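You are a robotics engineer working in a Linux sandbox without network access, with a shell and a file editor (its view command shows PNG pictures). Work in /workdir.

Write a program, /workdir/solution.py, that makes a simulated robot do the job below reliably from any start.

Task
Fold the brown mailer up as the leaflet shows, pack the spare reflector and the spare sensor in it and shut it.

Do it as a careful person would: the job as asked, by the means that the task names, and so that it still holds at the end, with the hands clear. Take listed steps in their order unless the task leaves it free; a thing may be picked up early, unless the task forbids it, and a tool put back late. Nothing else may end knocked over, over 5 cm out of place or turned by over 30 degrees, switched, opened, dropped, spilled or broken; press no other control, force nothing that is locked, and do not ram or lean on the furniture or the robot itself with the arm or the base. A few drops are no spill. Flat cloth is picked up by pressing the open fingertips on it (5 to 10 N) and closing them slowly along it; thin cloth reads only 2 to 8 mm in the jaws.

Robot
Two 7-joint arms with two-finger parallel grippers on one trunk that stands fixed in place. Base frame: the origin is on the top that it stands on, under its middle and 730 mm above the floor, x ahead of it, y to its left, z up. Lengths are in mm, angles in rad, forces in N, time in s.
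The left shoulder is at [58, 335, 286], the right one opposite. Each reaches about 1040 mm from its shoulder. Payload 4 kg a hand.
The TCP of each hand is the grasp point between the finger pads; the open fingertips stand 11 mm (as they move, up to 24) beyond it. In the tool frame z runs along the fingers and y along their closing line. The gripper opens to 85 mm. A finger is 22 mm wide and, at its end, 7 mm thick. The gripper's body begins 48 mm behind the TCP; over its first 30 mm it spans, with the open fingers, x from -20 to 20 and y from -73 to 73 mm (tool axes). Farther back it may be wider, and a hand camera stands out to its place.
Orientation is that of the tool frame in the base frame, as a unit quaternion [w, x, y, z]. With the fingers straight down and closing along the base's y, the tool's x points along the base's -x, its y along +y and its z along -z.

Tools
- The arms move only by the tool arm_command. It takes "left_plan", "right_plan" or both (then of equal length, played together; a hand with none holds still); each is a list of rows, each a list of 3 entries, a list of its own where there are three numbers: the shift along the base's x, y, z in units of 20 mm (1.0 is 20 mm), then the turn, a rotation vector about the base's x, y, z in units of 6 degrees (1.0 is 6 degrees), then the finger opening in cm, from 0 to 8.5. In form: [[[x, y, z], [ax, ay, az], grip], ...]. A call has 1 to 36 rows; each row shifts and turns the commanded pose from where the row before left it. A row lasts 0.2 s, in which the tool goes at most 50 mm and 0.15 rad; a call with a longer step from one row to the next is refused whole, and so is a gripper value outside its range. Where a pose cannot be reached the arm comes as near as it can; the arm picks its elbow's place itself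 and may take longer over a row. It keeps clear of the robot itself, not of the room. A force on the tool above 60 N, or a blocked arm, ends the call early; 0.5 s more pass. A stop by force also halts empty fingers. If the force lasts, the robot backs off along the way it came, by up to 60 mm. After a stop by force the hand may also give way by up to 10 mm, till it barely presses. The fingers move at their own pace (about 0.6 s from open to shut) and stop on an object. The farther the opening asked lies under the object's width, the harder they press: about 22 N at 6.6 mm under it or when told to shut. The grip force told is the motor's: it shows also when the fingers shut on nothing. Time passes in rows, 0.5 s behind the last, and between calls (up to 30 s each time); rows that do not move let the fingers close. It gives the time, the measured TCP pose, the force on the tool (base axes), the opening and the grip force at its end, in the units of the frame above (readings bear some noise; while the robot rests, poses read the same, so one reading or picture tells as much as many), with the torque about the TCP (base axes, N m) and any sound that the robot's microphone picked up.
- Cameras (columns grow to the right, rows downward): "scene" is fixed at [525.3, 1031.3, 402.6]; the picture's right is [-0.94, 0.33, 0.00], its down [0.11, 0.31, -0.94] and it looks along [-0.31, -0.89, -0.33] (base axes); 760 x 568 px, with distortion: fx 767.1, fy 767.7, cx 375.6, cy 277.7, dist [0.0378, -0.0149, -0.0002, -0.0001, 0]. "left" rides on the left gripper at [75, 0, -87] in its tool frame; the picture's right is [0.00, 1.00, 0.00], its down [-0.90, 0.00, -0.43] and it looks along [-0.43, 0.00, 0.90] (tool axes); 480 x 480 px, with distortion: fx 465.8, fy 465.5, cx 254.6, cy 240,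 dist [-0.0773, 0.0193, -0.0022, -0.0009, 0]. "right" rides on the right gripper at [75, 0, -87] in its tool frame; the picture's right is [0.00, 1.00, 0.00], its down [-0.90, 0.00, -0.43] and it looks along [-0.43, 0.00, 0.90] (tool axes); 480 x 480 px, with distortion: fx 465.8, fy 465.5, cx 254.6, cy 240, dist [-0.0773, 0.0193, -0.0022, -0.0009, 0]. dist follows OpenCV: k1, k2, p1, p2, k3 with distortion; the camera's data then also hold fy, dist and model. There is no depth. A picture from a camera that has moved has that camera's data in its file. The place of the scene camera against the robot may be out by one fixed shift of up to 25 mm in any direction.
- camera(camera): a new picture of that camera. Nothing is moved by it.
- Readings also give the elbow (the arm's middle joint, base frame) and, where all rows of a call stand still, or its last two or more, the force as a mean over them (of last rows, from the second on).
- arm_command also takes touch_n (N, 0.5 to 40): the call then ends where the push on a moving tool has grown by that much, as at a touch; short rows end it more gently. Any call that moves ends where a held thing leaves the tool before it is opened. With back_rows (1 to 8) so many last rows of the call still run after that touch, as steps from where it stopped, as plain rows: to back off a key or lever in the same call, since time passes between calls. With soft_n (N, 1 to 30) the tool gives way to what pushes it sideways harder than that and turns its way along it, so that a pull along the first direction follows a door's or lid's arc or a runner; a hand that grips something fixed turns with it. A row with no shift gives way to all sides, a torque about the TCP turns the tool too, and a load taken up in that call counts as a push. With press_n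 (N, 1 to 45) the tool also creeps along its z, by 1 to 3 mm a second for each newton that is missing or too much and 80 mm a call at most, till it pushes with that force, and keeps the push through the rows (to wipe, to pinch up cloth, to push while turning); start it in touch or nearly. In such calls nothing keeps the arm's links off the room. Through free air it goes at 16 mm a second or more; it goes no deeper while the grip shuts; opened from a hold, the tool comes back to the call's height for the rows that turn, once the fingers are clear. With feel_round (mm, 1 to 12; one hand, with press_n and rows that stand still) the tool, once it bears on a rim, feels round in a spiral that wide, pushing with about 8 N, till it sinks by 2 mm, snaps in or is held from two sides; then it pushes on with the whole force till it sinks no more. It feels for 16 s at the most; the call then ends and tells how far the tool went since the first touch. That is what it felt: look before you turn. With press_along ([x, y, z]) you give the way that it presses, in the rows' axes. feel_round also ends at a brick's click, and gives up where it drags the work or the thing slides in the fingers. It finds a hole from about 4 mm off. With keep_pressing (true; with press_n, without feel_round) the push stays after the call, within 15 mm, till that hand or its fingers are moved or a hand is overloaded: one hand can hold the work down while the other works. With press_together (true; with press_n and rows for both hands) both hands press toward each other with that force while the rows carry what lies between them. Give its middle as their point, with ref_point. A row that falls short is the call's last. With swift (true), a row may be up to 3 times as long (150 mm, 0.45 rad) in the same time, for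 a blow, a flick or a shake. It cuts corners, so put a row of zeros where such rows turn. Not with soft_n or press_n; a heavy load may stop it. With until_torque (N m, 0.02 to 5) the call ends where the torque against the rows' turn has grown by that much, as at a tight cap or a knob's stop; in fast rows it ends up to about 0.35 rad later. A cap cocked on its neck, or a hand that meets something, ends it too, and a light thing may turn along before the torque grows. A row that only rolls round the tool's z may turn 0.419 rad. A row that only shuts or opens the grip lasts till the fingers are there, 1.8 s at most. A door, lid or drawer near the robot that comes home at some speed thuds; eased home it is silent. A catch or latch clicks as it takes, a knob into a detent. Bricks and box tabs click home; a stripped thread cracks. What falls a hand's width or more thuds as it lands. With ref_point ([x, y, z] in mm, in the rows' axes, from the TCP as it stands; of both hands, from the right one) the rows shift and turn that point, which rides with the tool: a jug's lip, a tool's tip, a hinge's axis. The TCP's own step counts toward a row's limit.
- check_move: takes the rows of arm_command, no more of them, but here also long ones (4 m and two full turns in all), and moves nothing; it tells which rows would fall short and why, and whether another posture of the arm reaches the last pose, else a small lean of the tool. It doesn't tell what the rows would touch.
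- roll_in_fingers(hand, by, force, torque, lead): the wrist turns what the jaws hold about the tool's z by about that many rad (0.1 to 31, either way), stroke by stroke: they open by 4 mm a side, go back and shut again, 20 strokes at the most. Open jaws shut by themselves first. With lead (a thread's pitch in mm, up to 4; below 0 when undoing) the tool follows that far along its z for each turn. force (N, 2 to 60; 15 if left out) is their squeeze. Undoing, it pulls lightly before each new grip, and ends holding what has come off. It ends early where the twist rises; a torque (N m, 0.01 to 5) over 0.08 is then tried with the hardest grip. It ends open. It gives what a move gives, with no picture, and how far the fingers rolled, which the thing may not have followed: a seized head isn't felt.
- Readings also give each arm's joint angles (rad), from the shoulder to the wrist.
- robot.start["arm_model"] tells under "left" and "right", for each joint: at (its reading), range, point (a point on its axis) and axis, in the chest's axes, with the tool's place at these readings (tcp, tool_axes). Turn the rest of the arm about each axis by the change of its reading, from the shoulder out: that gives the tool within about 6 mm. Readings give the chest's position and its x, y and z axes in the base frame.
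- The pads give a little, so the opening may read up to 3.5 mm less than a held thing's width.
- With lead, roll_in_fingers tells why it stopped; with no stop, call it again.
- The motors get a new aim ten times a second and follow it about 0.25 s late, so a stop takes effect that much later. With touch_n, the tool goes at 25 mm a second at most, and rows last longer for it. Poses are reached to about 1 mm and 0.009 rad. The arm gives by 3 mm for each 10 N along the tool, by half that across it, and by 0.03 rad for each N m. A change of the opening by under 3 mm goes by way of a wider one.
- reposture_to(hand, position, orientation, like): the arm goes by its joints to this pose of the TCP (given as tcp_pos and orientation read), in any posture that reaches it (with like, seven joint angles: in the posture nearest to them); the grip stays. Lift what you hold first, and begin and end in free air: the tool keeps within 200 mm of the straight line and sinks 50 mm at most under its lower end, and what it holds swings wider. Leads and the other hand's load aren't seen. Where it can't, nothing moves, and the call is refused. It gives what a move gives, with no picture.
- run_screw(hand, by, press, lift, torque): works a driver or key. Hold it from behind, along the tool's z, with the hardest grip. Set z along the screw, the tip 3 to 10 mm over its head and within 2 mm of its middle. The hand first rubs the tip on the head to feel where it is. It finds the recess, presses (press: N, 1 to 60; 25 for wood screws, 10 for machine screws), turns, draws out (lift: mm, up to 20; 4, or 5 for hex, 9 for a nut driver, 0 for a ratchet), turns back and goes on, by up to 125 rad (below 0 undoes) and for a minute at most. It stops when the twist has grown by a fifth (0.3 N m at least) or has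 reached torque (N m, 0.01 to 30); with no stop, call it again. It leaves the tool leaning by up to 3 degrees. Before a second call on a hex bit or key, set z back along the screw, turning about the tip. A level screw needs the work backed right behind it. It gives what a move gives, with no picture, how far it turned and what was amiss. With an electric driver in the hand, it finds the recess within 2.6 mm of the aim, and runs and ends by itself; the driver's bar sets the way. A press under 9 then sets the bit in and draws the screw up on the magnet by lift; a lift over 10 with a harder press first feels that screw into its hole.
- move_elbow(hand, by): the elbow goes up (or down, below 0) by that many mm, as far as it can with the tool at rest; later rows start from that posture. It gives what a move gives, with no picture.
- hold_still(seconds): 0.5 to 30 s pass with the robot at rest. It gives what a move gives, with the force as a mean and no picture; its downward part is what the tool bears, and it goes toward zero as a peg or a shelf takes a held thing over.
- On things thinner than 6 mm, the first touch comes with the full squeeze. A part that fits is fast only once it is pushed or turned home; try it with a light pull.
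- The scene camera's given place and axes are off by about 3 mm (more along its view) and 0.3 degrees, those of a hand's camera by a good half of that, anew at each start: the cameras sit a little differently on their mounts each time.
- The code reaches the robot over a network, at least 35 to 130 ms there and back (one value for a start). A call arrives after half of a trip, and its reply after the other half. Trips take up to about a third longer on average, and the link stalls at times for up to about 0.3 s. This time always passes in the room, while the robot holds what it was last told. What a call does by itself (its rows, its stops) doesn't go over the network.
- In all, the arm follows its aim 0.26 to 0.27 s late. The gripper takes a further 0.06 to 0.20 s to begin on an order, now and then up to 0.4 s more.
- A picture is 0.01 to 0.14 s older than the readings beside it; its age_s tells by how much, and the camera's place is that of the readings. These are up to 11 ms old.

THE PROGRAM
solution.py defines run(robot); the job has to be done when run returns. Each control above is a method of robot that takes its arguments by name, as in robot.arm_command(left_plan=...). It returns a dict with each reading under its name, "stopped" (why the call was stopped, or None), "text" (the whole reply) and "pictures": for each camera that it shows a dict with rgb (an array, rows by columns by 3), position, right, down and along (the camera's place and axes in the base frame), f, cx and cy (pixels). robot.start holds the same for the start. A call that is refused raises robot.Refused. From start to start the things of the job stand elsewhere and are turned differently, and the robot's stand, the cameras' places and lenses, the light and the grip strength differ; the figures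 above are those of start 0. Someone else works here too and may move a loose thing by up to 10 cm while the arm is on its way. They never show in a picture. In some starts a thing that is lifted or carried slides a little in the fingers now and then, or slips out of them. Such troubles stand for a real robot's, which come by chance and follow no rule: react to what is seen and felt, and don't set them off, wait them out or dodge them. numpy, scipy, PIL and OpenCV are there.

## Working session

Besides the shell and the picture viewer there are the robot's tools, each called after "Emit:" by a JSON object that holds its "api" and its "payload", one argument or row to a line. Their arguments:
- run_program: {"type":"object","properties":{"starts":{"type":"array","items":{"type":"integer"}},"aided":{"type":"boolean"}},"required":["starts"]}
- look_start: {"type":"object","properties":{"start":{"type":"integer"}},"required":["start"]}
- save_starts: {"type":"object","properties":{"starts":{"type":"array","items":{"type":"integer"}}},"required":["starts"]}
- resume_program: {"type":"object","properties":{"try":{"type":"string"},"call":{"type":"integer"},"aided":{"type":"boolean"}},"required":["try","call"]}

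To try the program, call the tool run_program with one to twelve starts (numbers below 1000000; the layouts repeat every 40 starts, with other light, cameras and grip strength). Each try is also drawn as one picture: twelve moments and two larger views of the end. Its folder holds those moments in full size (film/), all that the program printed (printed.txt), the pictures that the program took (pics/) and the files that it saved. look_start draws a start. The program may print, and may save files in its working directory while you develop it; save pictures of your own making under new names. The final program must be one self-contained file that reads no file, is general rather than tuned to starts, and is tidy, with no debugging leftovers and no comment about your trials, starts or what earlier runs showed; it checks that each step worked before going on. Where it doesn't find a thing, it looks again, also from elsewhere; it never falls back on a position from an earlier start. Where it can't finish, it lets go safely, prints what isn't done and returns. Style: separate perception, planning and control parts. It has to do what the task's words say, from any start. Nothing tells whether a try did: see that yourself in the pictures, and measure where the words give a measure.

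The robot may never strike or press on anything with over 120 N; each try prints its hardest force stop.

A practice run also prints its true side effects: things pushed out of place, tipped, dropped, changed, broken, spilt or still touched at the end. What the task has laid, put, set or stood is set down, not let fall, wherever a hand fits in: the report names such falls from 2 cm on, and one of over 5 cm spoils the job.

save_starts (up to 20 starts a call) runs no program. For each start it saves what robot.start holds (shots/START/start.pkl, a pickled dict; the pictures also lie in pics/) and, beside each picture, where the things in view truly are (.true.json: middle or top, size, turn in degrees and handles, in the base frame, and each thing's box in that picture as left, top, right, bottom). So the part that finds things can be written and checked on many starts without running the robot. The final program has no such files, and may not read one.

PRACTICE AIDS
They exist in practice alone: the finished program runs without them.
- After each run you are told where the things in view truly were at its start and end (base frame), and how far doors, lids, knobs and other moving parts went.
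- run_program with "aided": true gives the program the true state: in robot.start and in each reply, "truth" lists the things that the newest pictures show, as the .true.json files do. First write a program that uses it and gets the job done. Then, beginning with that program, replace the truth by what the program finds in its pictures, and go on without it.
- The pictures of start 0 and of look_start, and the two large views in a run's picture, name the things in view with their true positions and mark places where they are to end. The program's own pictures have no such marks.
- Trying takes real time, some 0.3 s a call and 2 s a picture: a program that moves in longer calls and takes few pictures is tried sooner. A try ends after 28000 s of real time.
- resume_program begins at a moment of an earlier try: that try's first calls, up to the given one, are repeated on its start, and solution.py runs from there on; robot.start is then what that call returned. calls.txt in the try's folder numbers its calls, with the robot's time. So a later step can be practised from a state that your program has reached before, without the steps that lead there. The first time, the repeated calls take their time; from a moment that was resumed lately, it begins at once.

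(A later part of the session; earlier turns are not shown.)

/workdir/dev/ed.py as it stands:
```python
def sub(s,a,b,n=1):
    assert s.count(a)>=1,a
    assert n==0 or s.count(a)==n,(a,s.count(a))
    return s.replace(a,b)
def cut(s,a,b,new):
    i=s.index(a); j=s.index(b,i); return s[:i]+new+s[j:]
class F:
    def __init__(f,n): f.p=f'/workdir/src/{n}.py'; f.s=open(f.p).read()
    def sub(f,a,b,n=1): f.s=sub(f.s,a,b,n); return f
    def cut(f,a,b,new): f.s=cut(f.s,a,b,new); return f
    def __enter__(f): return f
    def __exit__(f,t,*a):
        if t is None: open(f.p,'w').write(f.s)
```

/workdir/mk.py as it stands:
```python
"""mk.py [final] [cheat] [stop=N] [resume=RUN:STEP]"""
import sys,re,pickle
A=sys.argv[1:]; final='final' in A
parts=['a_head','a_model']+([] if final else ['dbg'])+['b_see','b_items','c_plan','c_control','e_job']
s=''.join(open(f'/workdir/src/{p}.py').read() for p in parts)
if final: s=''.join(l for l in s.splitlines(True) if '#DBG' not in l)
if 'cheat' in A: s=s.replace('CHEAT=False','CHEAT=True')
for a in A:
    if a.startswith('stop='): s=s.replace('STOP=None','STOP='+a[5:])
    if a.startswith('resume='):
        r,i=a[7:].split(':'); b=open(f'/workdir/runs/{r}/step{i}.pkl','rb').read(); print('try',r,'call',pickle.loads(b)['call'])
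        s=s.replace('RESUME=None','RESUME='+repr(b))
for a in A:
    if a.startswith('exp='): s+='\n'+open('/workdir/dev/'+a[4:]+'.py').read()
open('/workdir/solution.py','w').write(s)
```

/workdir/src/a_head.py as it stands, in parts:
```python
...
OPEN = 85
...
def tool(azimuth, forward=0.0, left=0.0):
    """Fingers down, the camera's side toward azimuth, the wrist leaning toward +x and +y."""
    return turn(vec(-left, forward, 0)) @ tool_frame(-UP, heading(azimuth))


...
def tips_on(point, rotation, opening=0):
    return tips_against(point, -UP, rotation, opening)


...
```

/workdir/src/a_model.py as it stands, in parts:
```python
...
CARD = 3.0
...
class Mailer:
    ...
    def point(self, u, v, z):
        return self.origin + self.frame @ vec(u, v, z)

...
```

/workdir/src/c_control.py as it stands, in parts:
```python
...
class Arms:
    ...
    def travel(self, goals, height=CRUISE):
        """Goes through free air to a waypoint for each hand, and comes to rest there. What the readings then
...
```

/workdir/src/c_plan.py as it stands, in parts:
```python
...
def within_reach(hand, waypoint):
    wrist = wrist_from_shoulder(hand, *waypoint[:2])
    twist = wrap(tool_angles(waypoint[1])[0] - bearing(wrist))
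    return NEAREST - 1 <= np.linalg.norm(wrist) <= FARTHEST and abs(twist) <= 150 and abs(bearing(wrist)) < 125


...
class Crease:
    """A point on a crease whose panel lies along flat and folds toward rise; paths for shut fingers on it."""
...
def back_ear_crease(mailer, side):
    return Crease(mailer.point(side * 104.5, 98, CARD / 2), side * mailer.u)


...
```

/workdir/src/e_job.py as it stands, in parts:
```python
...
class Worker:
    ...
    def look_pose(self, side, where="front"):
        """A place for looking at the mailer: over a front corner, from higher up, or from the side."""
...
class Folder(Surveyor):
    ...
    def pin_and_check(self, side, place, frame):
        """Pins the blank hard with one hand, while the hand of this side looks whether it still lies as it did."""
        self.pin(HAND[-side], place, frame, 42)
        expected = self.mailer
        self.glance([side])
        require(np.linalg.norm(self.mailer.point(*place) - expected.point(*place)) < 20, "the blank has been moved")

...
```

```bash
cd /workdir && grep -n " l [-0-9,]* \(e[-0-9,]* \)\?F" runs/073_start9/log.txt | sed 's/ EL[-0-9,]*//g' | grep -v "seat_wall\|bend_wall" | cut -c1-150; grep -n "grasp\|REPOST" runs/073_start9/log.txt | cut -c1-120; sed -n '100,112p' runs/073_start49/log.txt | cut -c1-170; cat src/b_items.py
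```

```text
33:#41 raise_edge:1509 l 230,50,24 e0,6,3 F0,12,14 g0 | 
34:#42 raise_edge:1510 l 229,33,64 e0,8,1 F1,14,12 g0 | lbe=42 
35:#43 raise_edge:1512 l 230,68,24 e0,1,-3 F-1,-1,4 g0 | lbe=17 
43:#54 carry:1533 l 268,-343,57 F1,-2,3 g3 sw65 | x=346 y=-223 yaw=100 
57:#67 pin:1276 l 309,-268,13 e1,-1,10 F-3,6,16 g86 | 
58:#68 pin:1280 l 309,-270,13 e1,-2,25 F-6,12,35 g86 | 
71:#81 pin:1276 l 328,-275,15 e0,0,10 F-3,5,14 g86 sw172 | 
72:#82 pin:1280 l 328,-276,14 e0,-1,20 F-6,11,29 g86 sw169 | 
95:#105 raise_edge:1509 l 295,-119,26 e3,6,3 F-1,11,10 g0 sw216 | 
96:#106 raise_edge:1510 l 294,-140,68 e2,4,3 F1,9,6 g0 sw206 | rbe=43 
99:#109 crease_side:1632 l 292,-231,35 F0,2,3 g0 sw145 | rbe=172 
102:#112 raise_edge:1509 l 374,-50,26 e3,7,3 F-1,11,9 g0 sw236 | 
103:#113 raise_edge:1510 l 375,-68,66 e5,6,1 F1,9,6 g0 sw224 | y=-295 rT=14 rI=28 
105:#115 raise_edge:1514 l 373,-90,70 e3,1,0 F0,3,1 g0 sw219 | rT=12 rI=65 
111:#121 pin:1276 l 328,-226,14 e3,0,11 F0,7,18 g86 j7=-3.054 sw155 | 
112:#122 pin:1280 l 327,-226,14 e2,0,16 F-1,8,24 g86 j7=-3.056 sw155 | 
140:#150 raise_back_wall:1674 l 370,-184,52 F1,1,5 g3 sw-65 r 370,-394,51 F1,-1,6 g3 | x=424 y=-288 B=30 lO=0 
149:#159 raise_back_wall:1674 l 342,-185,48 F-2,3,4 g3 sw-83 r 342,-395,48 F0,-1,8 g3 | x=381 y=-290 
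276:#282 shut_lid:1843 l 126,-158,107 F-2,1,2 g0 sw53 | 
284:#290 shut_lid:1849 l 128,-158,104 F-5,1,2 g0 sw53 r 254,-160,121 F3,-2,2 g0 | Lid=60 
285:#291 shut_lid:1849 l 130,-158,102 F-4,-1,3 g0 sw55 r 259,-159,110 e3,0,-2 F3,-1,2 g0 | Lid=65 T=109 
286:#292 shut_lid:1849 l 131,-158,100 F-4,-1,4 g0 sw53 r 261,-158,100 e3,0,-2 F4,-1,2 g0 | Lid=70 T=107 
287:#293 shut_lid:1849 l 132,-158,98 e-2,1,4 F-4,2,7 g0 sw55 r 263,-159,96 e3,0,-1 F4,0,1 g0 | Lid=72 T=104 
288:#294 shut_lid:1849 l 132,-158,98 e-2,1,5 F-6,3,13 g0 sw55 r 264,-159,93 F4,0,0 g0 | 
290:#296 shut_lid:1851 l 134,-159,97 e-1,0,7 F-2,2,12 g0 sw53 | 
4:REPOSTURE right [ 360.2 -249.7  329.9] sw4 None
7:REPOSTURE right [ 360.3 -249.5  330.3] sw4 None
13:REPOSTURE right [ 360.1 -249.8  330. ] sw6 None
18:REPOSTURE right [ 360.2 -539.9  329.4] sw-11 None
41:REPOSTURE right [ 360.6 -540.7  330. ] sw-13 None
49:REPOSTURE left [359.6 109.8 329.9] sw-106 None
51:REPOSTURE right [ 359.4 -539.7  330.1] sw-12 None
75:REPOSTURE right [ 360.3 -540.4  329.7] sw-13 None
83:REPOSTURE right [ 360.2 -540.5  329.4] sw-11 None
135:REPOSTURE left [360.1 110.1 330.2] sw-104 None
137:REPOSTURE right [ 359.6 -540.5  329.8] sw-16 None
222:grasp reflector right 180 14 0 0 0 [ 283.1 -183.7  112.8]
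235:grasp sensor left 0 18 0 0 0 [ 284.6 -114.3  114.7]
262:REPOSTURE right [ 359.9 -540.2  330.1] sw-13 None
#110 crease_side:1632 l 288,-228,36 g0 sw131 | rbe=172 
#111 crease_side:1633 l 286,-146,74 g0 sw179 | rbe=89 
#112 raise_edge:1508 l 364,-33,32 g0 sw197 | 
#113 raise_edge:1509 l 364,-44,26 e-1,7,3 F-2,13,6 g0 sw192 | 
#114 raise_edge:1510 l 366,-62,68 e0,5,3 F1,12,9 g0 sw188 | rT=13 rI=29 
#115 raise_edge:1512 l 363,-24,30 g0 sw200 | rT=-0 rI=9 
#116 raise_edge:1514 l 365,-84,71 g0 sw183 | 
#117 ease_back:1517 l 364,-35,32 g0 sw197 | 
#118 crease_side:1638 l 455,-130,253 e0,0,3 g85 sw62 r 465,-436,251 g85 | 
SEEN#120 crease_side:1638 mis=0.006 378.0,-287.4,90.3 F=80 rfe=87 rbe=87 rI=10
FAILED crease_side the inner wall did not rise
#121 attempt:1309 l 404,-57,391 g85 sw101 r 498,-428,390 g85 | 
SEEN#123 attempt:1309 mis=0.003 378.2,-287.9,90.1 rfe=84 rbe=86 rI=11

def item_colour(view, name):
    """The pixels that have this item's colour."""
    if name == "reflector":
        return (view.warmth > 0.2) & (view.greenness < -0.12)
    bench = np.median(view.warmth[view.blue]) if view.blue.any() else -0.2
    return (view.warmth < bench - 0.25) & (view.rgb[..., 2] > 30) & (view.greenness < 0.12)


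def fit_outline(view, item, reach, yaws):
    """The item's pose, within reach mm and at one of yaws, whose top has the sharpest four edges in the view."""
    half, best = int(reach + item.length / 2) + 3, (-1, None)
    a, b = np.meshgrid(np.arange(-half, half + 1), np.arange(-half, half + 1))
    span = np.arange(half - reach, half + reach + 1)
    for yaw in yaws:
        along, across = heading(yaw), heading(yaw + 90)
        points = item.centre + item.height * UP + a[..., None] * along + b[..., None] * across
        patch = np.log(view.sample(view.rgb, view.project(points)) + 20)
        ends = cv2.blur(cv2.Sobel(patch, -1, 1, 0, scale=0.25), (1, item.width - 8))
        sides = cv2.blur(cv2.Sobel(patch, -1, 0, 1, scale=0.25), (item.length - 8, 1))
        ends, sides = (np.tanh(np.linalg.norm(edges, axis=2) / 0.5) for edges in (ends, sides))
        score = np.prod([ends[np.ix_(span, span + k * (item.length // 2))]
                         * sides[np.ix_(span + k * (item.width // 2), span)] for k in (1, -1)], 0) ** 0.25
        row, column = np.unravel_index(score.argmax(), score.shape)
        if score[row, column] > best[0]:
            centre = item.centre + (column - reach) * along + (row - reach) * across
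            best = score[row, column], Item(item.name, centre, yaw)
    return best


def judge_item(view, item):
    """The share of the item that has its colour, and of the ground round it that is bench or card."""
    body, inner, outer = (view.fill([np.vstack([item.outline(margin, z) for z in (0, item.height)])]) > 0
                          for margin in (-3, 5, 20))
    colour, ring = item_colour(view, item.name), outer & ~inner
    ground = (view.blue | view.card) & ~colour
    return colour[body].sum() / max(body.sum(), 1), ground[ring].sum() / max(ring.sum(), 1)


def search_item(views, name, bench):
    """The item, if one of the views shows it on the bench or in the mailer, and how surely."""
    near_bench = cv2.dilate(bench.astype(np.uint8), np.ones((17, 17))) > 0
    best = None, 0.27
    for view in views:
        colour = near_bench & (view.on_plane(item_colour(view, name), BENCH, Item.SIZES[name][2]) > 0.3)
        colour = cv2.morphologyEx(colour.astype(np.uint8), cv2.MORPH_CLOSE, np.ones((3, 3)))
        _, _, stats, middles = cv2.connectedComponentsWithStats(colour)
        for area, middle in zip(stats[1:, cv2.CC_STAT_AREA] * BENCH.cell ** 2, middles[1:]):
            guess = Item(name, BENCH.corner + BENCH.cell * middle, 0)
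            if not 500 < area < 9000 or judge_item(view, guess)[1] < 0.35:
                continue
            _, item = fit_outline(view, guess, 26, range(0, 180, 5))
            sharpness, item = fit_outline(view, item, 3, item.yaw + np.arange(-4, 5))
            coloured, clear = judge_item(view, item)
            score = sharpness * min(1, 0.3 + 2 * coloured) * clear * unit(view.position - item.centre)[2] ** 0.5
            DBG_FIT.append((name, views.index(view), item.centre[:2], item.yaw, *np.round([sharpness, coloured, clear, score], 2)))  #DBG
            if score > best[1]:
                best = item, score
    return best


class Eyes:
    """The hand cameras, with what the blank has taught of their mounts and colour casts."""

    def __init__(self, arms):
        self.arms = arms
        self.mounts = {hand: np.zeros(6) for hand in HANDS}
        self.gains = {hand: np.ones(3) for hand in HANDS}

    def view(self, hand):
        return View(hand, self.arms.picture(hand), self.arms.opening(hand), self.mounts[hand], self.gains[hand])

    def calibrate(self, views, mailer):
        """Learns from views of the flat blank from several sides, and returns the blank's exact place."""
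        for hand in HANDS:
            own = [view for view in views if view.camera == hand]
            self.gains[hand] = self.gains[hand] * card_gain(own, mailer)
            for view in own:
                view.set_gain(self.gains[hand])
        spread = {"x": 10, "y": 10, "yaw": 3}
        mailer = refine_mailer(views, mailer, spread, (15, 8, 5))
        return refine_mailer(views, mailer, spread, (6, 4, 3, 2), self.mounts)
```

```bash
cd /workdir && cat src/b_see.py
```

```text
# ------------------------------------------------------------------------------------------
# Perception
# ------------------------------------------------------------------------------------------

CARD_TINT = vec(1.0, 0.82, 0.595)
CAMERA_PLACE = vec(75, 0, -87)
CAMERA_AXES = tool_frame(vec(-0.43, 0, 0.9), Y)
MOUNT_ERROR = vec(1.7, 1.7, 2.5, 0.18, 0.18, 0.18)
COARSE = 2
LOWEST_FOLD = {"front ear": -60, "lid": -21, "tuck": -15}


class View:
    """A hand camera's picture. mount corrects the camera's place and axes, gain its colour cast."""

    def __init__(self, camera, picture, opening, mount=np.zeros(6), gain=np.ones(3)):
        self.camera, self.picture = camera, picture
        self.given = vec(*picture["position"]), np.column_stack([picture[k] for k in ("right", "down", "along")])
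        self.set_mount(mount)
        fingers = [(part - CAMERA_PLACE) @ CAMERA_AXES @ self.axes.T + self.position for part in finger_parts(opening)]
        self.clear = cv2.dilate(self.fill(fingers), np.ones((9, 9))) == 0
        self.set_gain(gain)

    def set_mount(self, mount):
        position, axes = self.given
        self.position, self.axes = position + axes @ mount[:3], axes @ turn(mount[3:])

    def set_gain(self, gain):
        self.rgb = (np.asarray(self.picture["rgb"]) * gain).astype(np.float32)
        red, green, blue = np.moveaxis(np.log(cv2.GaussianBlur(self.rgb, (0, 0), 0.8) + 4), 2, 0)
        self.warmth, self.greenness = red - blue, green - (red + blue) / 2
        lit = self.clear & (self.rgb.max(2) > 30)
        self.card = lit & (self.warmth > 0.3) & (self.warmth < 0.85) & (abs(self.greenness - 0.07) < 0.13)
        self.blue = lit & (self.warmth < -0.03) & (abs(self.greenness) < 0.1)
        self.tan = np.where(self.clear, self.rgb[..., 0] - self.rgb[..., 2], np.nan)
        known = cv2.morphologyEx((self.card | self.blue).astype(np.uint8), cv2.MORPH_CLOSE, np.ones((7, 7)))
        contrast = np.tanh(cv2.morphologyEx(red, cv2.MORPH_GRADIENT, np.ones((3, 3))) / 0.2) - 0.45
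        self.area_evidence, self.line_evidence = (
            cv2.resize(image, None, fx=1 / COARSE, fy=1 / COARSE, interpolation=cv2.INTER_AREA)
            for image in (1.1 * self.card - 0.9 * self.blue - 0.1 * self.clear, contrast * known))

    def project(self, points):
        """Pixels of points; far outside the picture for those that the camera does not face."""
        local = (points - self.position) @ self.axes
        depth = np.maximum(local[..., 2], 1)
        x, y = local[..., 0] / depth, local[..., 1] / depth
        k1, k2, p1, p2, k3 = self.picture.get("dist", np.zeros(5))
        r2 = np.minimum(x * x + y * y, 1)
        radial = 1 + r2 * (k1 + r2 * (k2 + r2 * k3))
        near = r2 < 1
        column = x * radial + near * (2 * p1 * x * y + p2 * (r2 + 2 * x * x))
        row = y * radial + near * (2 * p2 * x * y + p1 * (r2 + 2 * y * y))
        focus = self.picture["f"], self.picture.get("fy", self.picture["f"])
        return np.stack([column, row], -1) * focus + (self.picture["cx"], self.picture["cy"])

    def sample(self, image, pixels, outside=0.0):
        pixels = np.clip(pixels, -1e4, 1e4).astype(np.float32)
        return cv2.remap(image.astype(np.float32), pixels[..., 0], pixels[..., 1], cv2.INTER_LINEAR,
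                         borderValue=(outside,) * 4)

    def on_plane(self, image, grid, height, outside=0.0):
        """The image as it lies on the level plane at that height."""
        return self.sample(image, self.project(grid.points + height * UP), outside)

    def fill(self, bodies, shrink=1):
        """The mask of these convex bodies, each given by its corners."""
        mask = np.zeros(np.array(np.shape(self.picture["rgb"])[:2]) // shrink, np.uint8)
        for corners in bodies:
            pixels = (np.clip(self.project(corners), -2e4, 2e4) + 0.5) / shrink - 0.5
            cv2.fillPoly(mask, [cv2.convexHull(np.round(pixels * 8).astype(np.int32))], 1, shift=3)
        return mask

    def rays(self, rows, columns):
        x, y = (columns - self.picture["cx"]) / self.picture["f"], (rows - self.picture["cy"]) / self.picture["f"]
        return np.column_stack([x, y, np.ones(len(x))]) @ self.axes.T


class Grid:
    """Square cells on the bench's plane; rows go along y and columns along x."""

    def __init__(self, centre, half, cell):
        self.cell = cell
        self.corner = vec(*centre[:2]) - half
        xs, ys = (self.corner[k] + cell * np.arange(int(2 * half[k] / cell) + 1) for k in (0, 1))
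        self.points = np.stack([*np.meshgrid(xs, ys), np.zeros((len(ys), len(xs)))], -1)

    def cells(self, points):
        return (np.asarray(points)[..., :2] - self.corner) / self.cell

    def fill(self, polygons):
        mask = np.zeros(self.points.shape[:2], np.uint8)
        for polygon in polygons:
            cv2.fillPoly(mask, [np.round(self.cells(polygon) * 8).astype(np.int32)], 1, shift=3)
        return mask


BENCH = Grid((250, 0), vec(500, 900), 5)


def search_blank(views):
    """The flat blank's rough place from anywhere on the bench, and the share of it that shows as card."""
    card = sum(view.on_plane(view.card, BENCH, CARD) for view in views)
    blue = sum(view.on_plane(view.blue, BENCH, CARD) for view in views)
    evidence = ((card - blue) / np.maximum(card + blue, 1) - 0.2 * (card + blue < 0.5)).astype(np.float32)
    window, best = Grid((0, 0), vec(350, 350), BENCH.cell), (-1, None)
    for yaw in range(-180, 180, 3):
        shape = window.fill(Mailer({"x": 0, "y": 0, "yaw": yaw}).outlines().values()).astype(np.float32)
        score = cv2.filter2D(evidence, -1, shape / shape.sum(), borderType=cv2.BORDER_CONSTANT)
        row, column = np.unravel_index(score.argmax(), score.shape)
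        if score[row, column] > best[0]:
            x, y, _ = BENCH.points[row, column]
            best = score[row, column], Mailer({"x": x, "y": y, "yaw": yaw})
    return best[1], best[0]


def blank_edges():
    """Points along the panels' edges: the panel's number, the point and the outward direction."""
    edges = []
    for number, (*_, outline) in enumerate(PANELS.values()):
        for a, b in zip(outline, np.roll(outline, -1, 0)):
            for point in np.linspace(a, b, int(np.linalg.norm(b - a) // 7) + 2)[1:-1]:
                u, v, _ = abs(point)
                tab_or_notch = (u > 238 and 20 < v < 50) or (u < 14 and v > 120)
                if number and not tab_or_notch:
                    outward = np.cross(unit(b - a), UP)
                    edges.append((number, point + 0.3 * outward, outward))
    return tuple(map(np.array, zip(*edges)))


EDGE_PANEL, EDGE_POINT, EDGE_OUTWARD = blank_edges()


def place_points(mailer, panels, points):
    rotations, shifts = map(np.array, zip(*mailer.placements().values()))
    return np.einsum("nij,nj->ni", rotations[panels], points) + shifts[panels]


def render(view, mailer):
    """A coarse picture of the mailer, in which each flat stretch of card has its own number."""
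    labels, nearest = np.zeros(view.area_evidence.shape, np.uint8), np.full(view.area_evidence.shape, np.inf)
    numbers = {}
    for name, corners in mailer.slabs().items():
        parent = PANELS[name][0]
        numbers[name] = numbers[parent] if parent and abs(mailer[name]) < 50 else len(numbers) + 1
        rows, columns = np.nonzero(view.fill([corners], COARSE))
        normal, depths = corners[len(corners) // 2] - corners[0], (corners - view.position) @ view.axes[:, 2]
        slant = view.rays(COARSE * (rows + 0.5), COARSE * (columns + 0.5)) @ normal
        depth = (corners.mean(0) - view.position) @ normal / np.where(slant == 0, 1e-9, slant)
        depth = np.clip(depth, depths.min(), depths.max())
        ahead = depth < nearest[rows, columns]
        labels[rows[ahead], columns[ahead]], nearest[rows[ahead], columns[ahead]] = numbers[name], depth[ahead]
    return labels


def match_edges(view, mailer, reach):
    """Where the picture shows the mailer's silhouette, within reach mm of where it is expected."""
    middle = place_points(mailer, EDGE_PANEL, EDGE_POINT)
    normal = place_points(mailer, EDGE_PANEL, EDGE_POINT + UP) - middle
    sight = view.position - middle
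    distance = np.linalg.norm(sight, axis=1)
    facing = (sight * normal).sum(1) / distance
    local = EDGE_POINT + np.sign(facing)[:, None] * UP * CARD / 2
    pixels = view.project(place_points(mailer, EDGE_PANEL, local))
    along = view.project(place_points(mailer, EDGE_PANEL, local + np.cross(UP, EDGE_OUTWARD))) - pixels
    outward = view.project(place_points(mailer, EDGE_PANEL, local + EDGE_OUTWARD)) - pixels
    across = along[:, ::-1] * (1, -1) / (np.linalg.norm(along, axis=1, keepdims=True) + 1e-9)
    across *= np.sign((across * outward).sum(1, keepdims=True))
    scale = view.picture["f"] / distance
    longest = np.ceil(min(2 * reach, 18)) + 5
    steps = np.arange(-longest, longest + 0.1, 0.5)
    lines = pixels[:, None] + steps[:, None] * across[:, None]
    tan = view.sample(view.tan, lines, np.nan)
    card = view.sample(view.card, lines)
    drop = np.zeros_like(tan)
    drop[:, 6:-2] = (tan[:, 4:-4] - tan[:, 8:]) / np.maximum(tan[:, :-8], 15) * (card[:, :-8] > 0.9)
    drop = np.nan_to_num(drop)
    offset = abs(steps) / np.maximum(reach * scale, 2.5)[:, None]
    peak = np.clip((drop * (offset < 1) * (1 - 0.4 * offset ** 2)).argmax(1), 1, len(steps) - 2)
    before, top, after = (drop[np.arange(len(peak)), peak + k] for k in (-1, 0, 1))
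    found = steps[peak] + 0.25 * (before - after) / np.minimum(before - 2 * top + after, -1e-6)
    beyond = pixels[:, None] + (scale[:, None] * (3, 6))[..., None] * across[:, None]
    good = (top > 0.25) & (top >= before) & (top >= after) & (abs(facing) > 0.1)
    good &= view.sample(view.fill(mailer.slabs().values()), beyond).max(1) < 0.5
    return EDGE_PANEL[good], local[good], (pixels + found[:, None] * across)[good], across[good] / scale[good, None]


def refine_mailer(views, mailer, spread, reaches=(8, 5, 3, 2), mounts=None):
    """Fits the values named in spread to the edges seen; with mounts, also the cameras' mounts."""
    names, cameras = list(spread), list(mounts or ())
    prior = np.concatenate([[mailer[name] for name in names]] + [np.zeros(6) for _ in cameras])
    sigma = np.concatenate([list(spread.values())] + [MOUNT_ERROR for _ in cameras])
    values = np.concatenate([prior[:len(names)]] + [mounts[camera] for camera in cameras])

    def apply(values):
        for camera, mount in zip(cameras, values[len(names):].reshape(-1, 6)):
            mounts[camera] = mount
            for view in views:
                if view.camera == camera:
                    view.set_mount(mount)
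        return mailer.changed(dict(zip(names, values)))

    def errors(values, matches):
        fitted = apply(values)
        return np.concatenate([((view.project(place_points(fitted, panels, local)) - target) * across).sum(1)
                               for view, (panels, local, target, across) in zip(views, matches)])

    for reach in reaches:
        matches = [match_edges(view, apply(values), reach) for view in views]
        error = errors(values, matches)
        slopes = np.column_stack([(errors(values + 0.01 * step, matches) - error) / 0.01
                                  for step in np.eye(len(values))])
        change = np.zeros(len(values))
        for width in reach * vec(1, 0.6, 0.4, 0.3, 0.3):
            weight = 0.3 / (1 + ((error + slopes @ change) / width) ** 2) ** 2
            certainty = slopes.T @ (slopes * weight[:, None]) + np.diag(sigma ** -2.0)
            change = np.linalg.solve(certainty, (prior - values) / sigma ** 2 - slopes.T @ (weight * error))
        values = values + change
    return apply(values)


def agreement(views, mailer, lines):
    """How well the mailer's silhouette, and if asked the lines between its panels, fit the views."""
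    score = 0.0
    for view in views:
        pixel = COARSE * np.linalg.norm(view.position - mailer.origin) / view.picture["f"]
        labels = render(view, mailer) if lines else view.fill(mailer.slabs().values(), COARSE)
        score += view.area_evidence[labels > 0].sum() * pixel ** 2 / 60
        if lines:
            score += view.line_evidence[cv2.morphologyEx(labels, cv2.MORPH_GRADIENT, np.ones((3, 3))) > 0].sum() * pixel / 8
    return score


def mismatch(views, mailer):
    """The share of the mailer's silhouette that shows bare bench, or that card beside it would add."""
    wrong = total = 0
    for view in views:
        shape = view.fill(mailer.slabs().values())
        core, rim, near = (cv2.erode(shape, np.ones((5, 5))), cv2.dilate(shape, np.ones((5, 5))),
                           cv2.dilate(shape, np.ones((41, 41))))
        core &= 1 - view.fill([mailer.inside()])
        wrong += view.blue[core > 0].sum() + view.card[near > rim].sum()
        total += view.card[shape > 0].sum()
    return (wrong + 1) / (total + 1)


def track_mailer(views, mailer, doubts=(), shift=0):
    """The mailer as the views show it. The folds named in doubts may be far from what was expected;
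    shift is how far it may have slid beyond a few mm."""
    def scan(name, candidates, lines):
        scores = [agreement(views, mailer.changed({name: value}), lines) - abs(value - expected[name]) / 30
                  for value in candidates]
        return mailer.changed({name: candidates[np.argmax(scores)]})

    expected = mailer
    for reach in (shift, shift / 2, shift / 4, shift / 8) if shift else ():
        for name, size in (("x", 1), ("y", 1), ("yaw", 0.4)):
            mailer = scan(name, mailer[name] + size * np.linspace(-reach, reach, 21), False)
    for lines in (False, True):
        for name in doubts:
            lowest = LOWEST_FOLD.get(name if isinstance(name, str) else name[0], 0)
            mailer = scan(name, np.append(np.arange(lowest, 100, 3), expected[name]), lines)
        spread = {name: 3 for name in list(PANELS)[1:] if mailer[name] > 3 or name in doubts}
        mailer = refine_mailer(views, mailer, {"x": 6, "y": 6, "yaw": 2, **spread}, (4, 3, 2) if lines else (10, 6, 4))
    return mailer


def card_gain(views, mailer):
    """The channel gains that give the card in these views its known tint."""
    pixels = np.concatenate([view.rgb[(view.fill(mailer.outlines().values()) > 0) & view.card] for view in views])
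    pixels = pixels[pixels[:, 0] <= max(245, np.percentile(pixels[:, 0], 10))] if len(pixels) else pixels
    if len(pixels) < 2000:
        return np.ones(3)
    gain = CARD_TINT / np.median(pixels, 0)
    return gain / gain.mean()


def bench_map(views, mailer):
    """The cells that show as the mailer's bench with nothing standing on it."""
    blank = BENCH.fill(mailer.outlines().values())
    seen = (sum(view.on_plane(view.blue, BENCH, 0) for view in views) > 0.5) | (blank > 0)
    seen = cv2.morphologyEx(seen.astype(np.uint8), cv2.MORPH_CLOSE, np.ones((3, 3)))
    _, parts = cv2.connectedComponents(cv2.morphologyEx(seen, cv2.MORPH_OPEN, np.ones((5, 5))))
    return parts == np.bincount(parts[blank > 0]).argmax()


def far_edge(bench):
    """The points (x, y) at which the free bench ends ahead of the robot, from right to left."""
    lengths = binary_fill_holes(bench)[:, BENCH.points[0, :, 0] >= 280].cumprod(1).sum(1)
    return np.column_stack([280 + BENCH.cell * (lengths - 0.5), BENCH.points[:, 0, 1]])[lengths > 0]
```

```bash
cd /workdir && python3 - <<'E'
import sys; sys.path.insert(0,'dev')
from ed import F
with F('e_job') as f:
    f.sub('(goal.point(-side * 120, 40, 160), goal.tool(180), None)})','(goal.point(-side * 120, 40, 100), goal.tool(180), None)}, 0)')
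    f.sub('''            crease, rotation = Crease(mailer.point(side * 176, 15, CARD / 2), outward), mailer.tool(0, 12)
''','''            crease = Crease(mailer.point(side * 176, 15, CARD / 2), outward)
            rotation = mailer.tool(*frame_in_reach(hand, mailer, (side * 240, 15, 0), [(0, 0), (0, 12)]))
''')
    f.cut('''        frames = [(180, lean) for lean in (0, -12, -20)''','''        crease, rotation = back_ear_crease(self.mailer, -1)''','''        self.arms.travel({"left": self.look_pose(1)})
        self.pin_and_check(1, place, frame_in_reach("right", self.mailer, place, [(180, 0), (180, -12), (180, -20)]))
''')
with F('c_plan') as f:
    f.sub('''def hand_balls(waypoint):''','''def frame_in_reach(hand, mailer, place, frames):
    """The first of the tool frames in which the hand reaches that place on the mailer, else the last."""
    for frame in frames:
        if within_reach(hand, tips_on(mailer.point(*place), mailer.tool(*frame), OPEN)):
            break
    return frame


def hand_balls(waypoint):''')
E
sed -n '/def turn_blank/,/def fetch_blank/p' src/e_job.py | head -12
python3 mk.py && python3 dev/dry.py 9 3 14 2>&1 | cut -c1-160 | grep -v "'hh'\|j6"; rm -f step*.pkl
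python3 - <<'E'
import glob,re,collections
ok=collections.defaultdict(list)
for p in sorted(glob.glob('/workdir/runs/*/printed.txt')):
    r,s=re.search(r'(\d+)_start(\d+)',p).groups()
    if int(r)>=55 and 'Done:' in open(p).read() and 'STEP 0' in open(p.replace('printed','log')).read() and 'shutting' in open(p.replace('printed','log')).read(): ok[int(s)%40].append(r)
print({k:ok[k] for k in range(40)})
print(sorted({int(re.search(r'start(\d+)',p)[1]) for p in glob.glob('/workdir/runs/*')}))
E
```

```text
    def turn_blank(self):
        """Raises a back ear of a blank that faces the robot, and turns the blank round by it."""
        if not self.mailer.faces_robot():
            return
        ear, place = ("back ear", -1), (70, 98, CARD)
        self.arms.travel({"left": self.look_pose(1)})
        self.pin_and_check(1, place, frame_in_reach("right", self.mailer, place, [(180, 0), (180, -12), (180, -20)]))
        crease, rotation = back_ear_crease(self.mailer, -1), self.mailer.tool(180)
        if self.mailer[ear] < 31:
            self.raise_edge("left", rotation, crease, 62.5, bite=10)
            self.ease_back("left", rotation, crease, 62.5)
        path = [tips_at(crease.at(angle, 32), rotation, opening) for angle, opening in ((42, 76), (62, 44), (78, 20), (90, 0))]
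start 9
{'flat': (378, -290), 'rising': (440, -290), 'wings': (285, -150), 'tuck': (242, -140), 'shut': (178, -160)}
   carry: card-easel 21 19
   carry: card-easel 34 34
   carry: card-easel 170 62
   carry: card-easel 62 62
   carry: card-easel 98 62
Done: the mailer is folded, packed and shut.
calls 235 time 643.2
start 3
{'flat': (378, -150), 'rising': (440, -150), 'wings': (285, -150), 'tuck': (242, -140), 'shut': (178, -160)}
   carry: card-easel 48 48
   carry: card-easel 60 60
   carry: card-easel 242 242
   carry: card-easel 248 248
   carry: card-easel 251 248
Done: the mailer is folded, packed and shut.
calls 242 time 654.2
start 14
{'flat': (280, 0), 'rising': (380, 0), 'wings': (280, 0), 'tuck': (280, 0), 'shut': (280, 0)}
Done: the mailer is folded, packed and shut.
calls 215 time 554.2
{0: ['056'], 1: ['073'], 2: ['055'], 3: ['071', '073'], 4: ['056'], 5: ['069'], 6: [], 7: ['055'], 8: ['056'], 9: ['073', '073'], 10: ['069'], 11: ['056'], 12: ['069'], 13: ['055'], 14: ['073'], 15: ['055'], 16: ['056'], 17: ['055'], 18: [], 19: ['056'], 20: ['055', '069', '073'], 21: ['056'], 22: ['055'], 23: ['056'], 24: ['056'], 25: ['056'], 26: ['055'], 27: ['057'], 28: ['057'], 29: ['069', '069'], 30: ['057'], 31: ['057'], 32: [], 33: ['057'], 34: [], 35: ['057'], 36: ['057'], 37: ['057'], 38: [], 39: ['057']}
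[0, 1, 2, 3, 4, 5, 6, 7, 8, 9, 10, 11, 12, 13, 14, 15, 16, 17, 18, 19, 20, 21, 22, 23, 24, 25, 26, 27, 28, 29, 30, 31, 32, 33, 34, 35, 36, 37, 38, 39, 43, 45, 49, 52, 60, 69]
```

Emit:
{"api": "run_program", "payload": {
  "starts": [86,98,112,114,118,80,82,84,87,88,89,91],
  "aided": true
}}

```text
start 86: the program ran to its end; ended at 705 s after 315 calls; force stops 0; side effects: none; picture: runs/074_start86/film.png
truly, at the start (base frame, mm): brown mailer middle [254.0, 68.0, 2.0], turned 56.0 degrees; spare reflector middle [290.0, 352.0, 9.0], turned -95.0 degrees; spare sensor middle [150.0, -247.0, 11.0], turned -73.0 degrees; brown mailer front wall middle [336.0, 14.0, 2.0], turned to 0.0 degrees (shut 90.0, open 0.0); brown mailer right front ear middle [409.0, 127.0, 2.0], turned to -0.0 degrees (shut 90.0, open 0.0); brown mailer left front ear middle [260.0, -98.0, 2.0], turned to -0.0 degrees (shut 90.0, open 0.0); brown mailer right inner wall middle [370.0, 242.0, 2.0], turned to 0.0 degrees (shut 90.0, open 0.0); brown mailer right outer wall middle [332.0, 185.0, 2.0], turned to 0.0 degrees (shut 90.0, open 0.0); brown mailer left outer wall middle [177.0, -49.0, 2.0], turned to 0.0 degrees (shut 90.0, open 0.0); brown mailer right wall top middle [351.0, 214.0, 2.0], turned to 0.0 degrees (shut 90.0, open 0.0); brown mailer left wall top middle [158.0, -78.0, 2.0], turned to 0.0 degrees (shut 90.0, open 0.0); brown mailer left inner wall middle [139.0, -106.0, 2.0], turned to 0.0 degrees (shut 90.0, open 0.0); brown mailer back wall middle [172.0, 122.0, 2.0], turned to -0.0 degrees (shut 90.0, open 0.0); brown mailer right back ear middle [248.0, 234.0, 2.0], turned to 0.0 degrees (shut 90.0, open 0.0); brown mailer left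 back ear middle [99.0, 9.0, 2.0], turned to 0.0 degrees (shut 90.0, open 0.0)
truly, at the end (base frame, mm): brown mailer middle [282.0, 1.0, 2.0], turned 90.0 degrees; brown mailer right wall top middle [281.0, 106.0, 64.0], turned to 92.3 degrees (shut 90.0, open 0.0); brown mailer left wall top middle [282.0, -105.0, 65.0], turned to 90.3 degrees (shut 90.0, open 0.0); brown mailer right front ear middle [320.0, 106.0, 34.0], turned to 89.5 degrees (shut 90.0, open 0.0); brown mailer left front ear middle [321.0, -104.0, 34.0], turned to 89.5 degrees (shut 90.0, open 0.0); brown mailer right outer wall middle [281.0, 109.0, 33.0], turned to 89.5 degrees (shut 90.0, open 0.0); brown mailer right lid wing middle [276.0, 98.0, 38.0], turned to 89.0 degrees (shut 90.0, open 0.0); brown mailer left outer wall middle [282.0, -108.0, 33.0], turned to 89.5 degrees (shut 90.0, open 0.0); brown mailer right inner wall middle [281.0, 102.0, 33.0], turned to 87.1 degrees (shut 90.0, open 0.0); brown mailer left lid wing middle [276.0, -97.0, 38.0], turned to 89.0 degrees (shut 90.0, open 0.0); brown mailer left inner wall middle [282.0, -101.0, 33.0], turned to 89.0 degrees (shut 90.0, open 0.0); brown mailer lid middle [275.0, 1.0, 62.0], turned to 96.2 degrees (shut 90.0, open 0.0); brown mailer front wall middle [350.0, 1.0, 33.0], turned to 86.1 degrees (shut 90.0, open 0.0); brown mailer tuck flap middle [343.0, 1.0, 32.0], turned to 82.7 degrees (shut 90.0, open 0.0); brown mailer back wall middle [213.0, 0.0, 33.0], turned to 85.8 degrees (shut 90.0, open 0.0)
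truly, parts that move: brown mailer front wall turns from 90 (shut) to 0 (open) degrees: 0 at the start, 0 to 161.5 on the way, 86.1 at the end; brown mailer right front ear turns from 90 (shut) to 0 (open) degrees: -0 at the start, -78.7 to 168.7 on the way, 89.5 at the end; brown mailer left front ear turns from 90 (shut) to 0 (open) degrees: -0 at the start, -78.7 to 164.4 on the way, 89.5 at the end; brown mailer right inner wall turns from 90 (shut) to 0 (open) degrees: 0 at the start, 0 to 109.4 on the way, 87.1 at the end; brown mailer right outer wall turns from 90 (shut) to 0 (open) degrees: 0 at the start, -0.1 to 90.4 on the way, 89.5 at the end; brown mailer left outer wall turns from 90 (shut) to 0 (open) degrees: 0 at the start, -0.1 to 90.4 on the way, 89.5 at the end; brown mailer right wall top turns from 90 (shut) to 0 (open) degrees: 0 at the start, 0 to 96.2 on the way, 92.3 at the end; brown mailer left wall top turns from 90 (shut) to 0 (open) degrees: 0 at the start, 0 to 93.2 on the way, 90.3 at the end
clear away: no hand can take the sensor
Done: the mailer is folded, packed and shut.

start 98: the program ran to its end; ended at 704 s after 270 calls; force stops 0; side effects: none; picture: runs/074_start98/film.png
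truly, at the start (base frame, mm): brown mailer middle [211.0, -67.0, 2.0], turned 115.0 degrees; spare reflector middle [198.0, 237.0, 9.0], turned 70.0 degrees; brown mailer inside top [207.0, -69.0, 3.0], turned 115.0 degrees; spare sensor middle [209.0, -383.0, 11.0], turned 16.0 degrees; brown mailer left front ear middle [355.0, -148.0, 2.0], turned to -0.0 degrees (shut 90.0, open 0.0); brown mailer front wall middle [299.0, -26.0, 2.0], turned to 0.0 degrees (shut 90.0, open 0.0); brown mailer left inner wall middle [299.0, -257.0, 2.0], turned to 0.0 degrees (shut 90.0, open 0.0); brown mailer left wall top middle [285.0, -226.0, 2.0], turned to 0.0 degrees (shut 90.0, open 0.0)
truly, at the end (base frame, mm): brown mailer middle [279.0, 2.0, 2.0], turned 90.0 degrees; brown mailer right wall top middle [279.0, 107.0, 64.0], turned to 91.9 degrees (shut 90.0, open 0.0); brown mailer left wall top middle [278.0, -103.0, 64.0], turned to 91.2 degrees (shut 90.0, open 0.0); brown mailer right front ear middle [318.0, 107.0, 33.0], turned to 89.6 degrees (shut 90.0, open 0.0); brown mailer left front ear middle [317.0, -103.0, 33.0], turned to 89.6 degrees (shut 90.0, open 0.0); brown mailer right outer wall middle [279.0, 111.0, 33.0], turned to 89.5 degrees (shut 90.0, open 0.0); brown mailer right lid wing middle [276.0, 99.0, 39.0], turned to 89.0 degrees (shut 90.0, open 0.0); brown mailer left outer wall middle [278.0, -107.0, 33.0], turned to 89.5 degrees (shut 90.0, open 0.0); brown mailer right inner wall middle [279.0, 103.0, 33.0], turned to 87.5 degrees (shut 90.0, open 0.0); brown mailer left lid wing middle [275.0, -95.0, 39.0], turned to 89.0 degrees (shut 90.0, open 0.0); brown mailer left inner wall middle [278.0, -99.0, 33.0], turned to 88.2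 degrees (shut 90.0, open 0.0); brown mailer lid middle [275.0, 2.0, 62.0], turned to 94.4 degrees (shut 90.0, open 0.0); brown mailer front wall middle [347.0, 2.0, 33.0], turned to 86.8 degrees (shut 90.0, open 0.0); brown mailer tuck flap middle [341.0, 2.0, 32.0], turned to 84.8 degrees (shut 90.0, open 0.0); brown mailer back wall middle [211.0, 2.0, 33.0], turned to 87.7 degrees (shut 90.0, open 0.0)
truly, parts that move: brown mailer left front ear turns from 90 (shut) to 0 (open) degrees: -0 at the start, -78.9 to 166.6 on the way, 89.6 at the end; brown mailer front wall turns from 90 (shut) to 0 (open) degrees: 0 at the start, 0 to 161.7 on the way, 86.8 at the end; brown mailer left inner wall turns from 90 (shut) to 0 (open) degrees: 0 at the start, 0 to 109.6 on the way, 88.2 at the end; brown mailer left wall top turns from 90 (shut) to 0 (open) degrees: 0 at the start, 0 to 93.5 on the way, 91.2 at the end; brown mailer left back ear turns from 90 (shut) to 0 (open) degrees: 0 at the start, 0 to 172 on the way, 89.6 at the end; brown mailer left outer wall turns from 90 (shut) to 0 (open) degrees: 0 at the start, -0.1 to 90.4 on the way, 89.5 at the end; brown mailer left lid wing turns from 90 (shut) to 0 (open) degrees: 0 at the start, -0.5 to 95.5 on the way, 89 at the end; brown mailer back wall turns from 90 (shut) to 0 (open) degrees: -0 at the start, -0 to 88.8 on the way, 87.7 at the end
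Done: the mailer is folded, packed and shut.

start 112: the program ran to its end; ended at 682 s after 269 calls; force stops 0; side effects: none; picture: runs/074_start112/film.png
truly, at the start (base frame, mm): brown mailer middle [252.0, -150.0, 2.0], turned 55.0 degrees; spare reflector middle [57.0, 186.0, 9.0], turned 77.0 degrees; brown mailer inside top [249.0, -148.0, 3.0], turned 55.0 degrees; spare sensor middle [202.0, -436.0, 11.0], turned 60.0 degrees; brown mailer right outer wall middle [333.0, -36.0, 2.0], turned to 0.0 degrees (shut 90.0, open 0.0); brown mailer right wall top middle [353.0, -7.0, 2.0], turned to 0.0 degrees (shut 90.0, open 0.0); brown mailer right front ear middle [409.0, -96.0, 2.0], turned to -0.0 degrees (shut 90.0, open 0.0); brown mailer right inner wall middle [373.0, 21.0, 2.0], turned to 0.0 degrees (shut 90.0, open 0.0); brown mailer right back ear middle [251.0, 16.0, 2.0], turned to 0.0 degrees (shut 90.0, open 0.0); brown mailer front wall middle [332.0, -207.0, 2.0], turned to 0.0 degrees (shut 90.0, open 0.0); brown mailer back wall middle [172.0, -93.0, 2.0], turned to -0.0 degrees (shut 90.0, open 0.0); brown mailer right lid wing middle [162.0, 62.0, 2.0], turned to 0.0 degrees (shut 90.0, open 0.0); brown mailer lid middle [93.0, -38.0, 2.0], turned to -0.0 degrees (shut 90.0, open 0.0); brown mailer left front ear middle [253.0, -316.0, 2.0], turned to -0.0 degrees (shut 90.0, open 0.0); brown mailer left outer wall middle [171.0, -264.0, 2.0], turned to 0.0 degrees (shut 90.0, open 0.0); brown mailer left back ear middle [95.0, -204.0, 2.0], turned to 0.0 degrees (shut 90.0, open 0.0)
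truly, at the end (base frame, mm): brown mailer middle [279.0, 2.0, 2.0], turned 90.0 degrees; brown mailer right wall top middle [279.0, 107.0, 64.0], turned to 92.0 degrees (shut 90.0, open 0.0); brown mailer left wall top middle [278.0, -103.0, 65.0], turned to 90.6 degrees (shut 90.0, open 0.0); brown mailer right front ear middle [317.0, 107.0, 34.0], turned to 89.6 degrees (shut 90.0, open 0.0); brown mailer left front ear middle [317.0, -103.0, 34.0], turned to 89.6 degrees (shut 90.0, open 0.0); brown mailer right outer wall middle [279.0, 111.0, 33.0], turned to 89.5 degrees (shut 90.0, open 0.0); brown mailer right lid wing middle [274.0, 100.0, 38.0], turned to 89.0 degrees (shut 90.0, open 0.0); brown mailer right inner wall middle [279.0, 104.0, 33.0], turned to 87.3 degrees (shut 90.0, open 0.0); brown mailer left outer wall middle [278.0, -106.0, 33.0], turned to 89.5 degrees (shut 90.0, open 0.0); brown mailer left lid wing middle [273.0, -95.0, 38.0], turned to 89.0 degrees (shut 90.0, open 0.0); brown mailer left inner wall middle [278.0, -99.0, 33.0], turned to 88.8 degrees (shut 90.0, open 0.0); brown mailer lid middle [273.0, 2.0, 62.0], turned to 95.8 degrees (shut 90.0, open 0.0); brown mailer front wall middle [347.0, 2.0, 33.0], turned to 86.5 degrees (shut 90.0, open 0.0); brown mailer tuck flap middle [340.0, 2.0, 32.0], turned to 83.2 degrees (shut 90.0, open 0.0); brown mailer back wall middle [210.0, 2.0, 33.0], turned to 86.2 degrees (shut 90.0, open 0.0)
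truly, parts that move: brown mailer right outer wall turns from 90 (shut) to 0 (open) degrees: 0 at the start, -0.1 to 90.4 on the way, 89.5 at the end; brown mailer right wall top turns from 90 (shut) to 0 (open) degrees: 0 at the start, 0 to 97.4 on the way, 92 at the end; brown mailer right front ear turns from 90 (shut) to 0 (open) degrees: -0 at the start, -78.8 to 169.6 on the way, 89.6 at the end; brown mailer right inner wall turns from 90 (shut) to 0 (open) degrees: 0 at the start, 0 to 110 on the way, 87.3 at the end; brown mailer right back ear turns from 90 (shut) to 0 (open) degrees: 0 at the start, 0 to 172 on the way, 89.6 at the end; brown mailer front wall turns from 90 (shut) to 0 (open) degrees: 0 at the start, 0 to 161.9 on the way, 86.5 at the end; brown mailer back wall turns from 90 (shut) to 0 (open) degrees: -0 at the start, -0 to 86.6 on the way, 86.2 at the end; brown mailer right lid wing turns from 90 (shut) to 0 (open) degrees: 0 at the start, 0 to 95.4 on the way, 89 at the end
Done: the mailer is folded, packed and shut.

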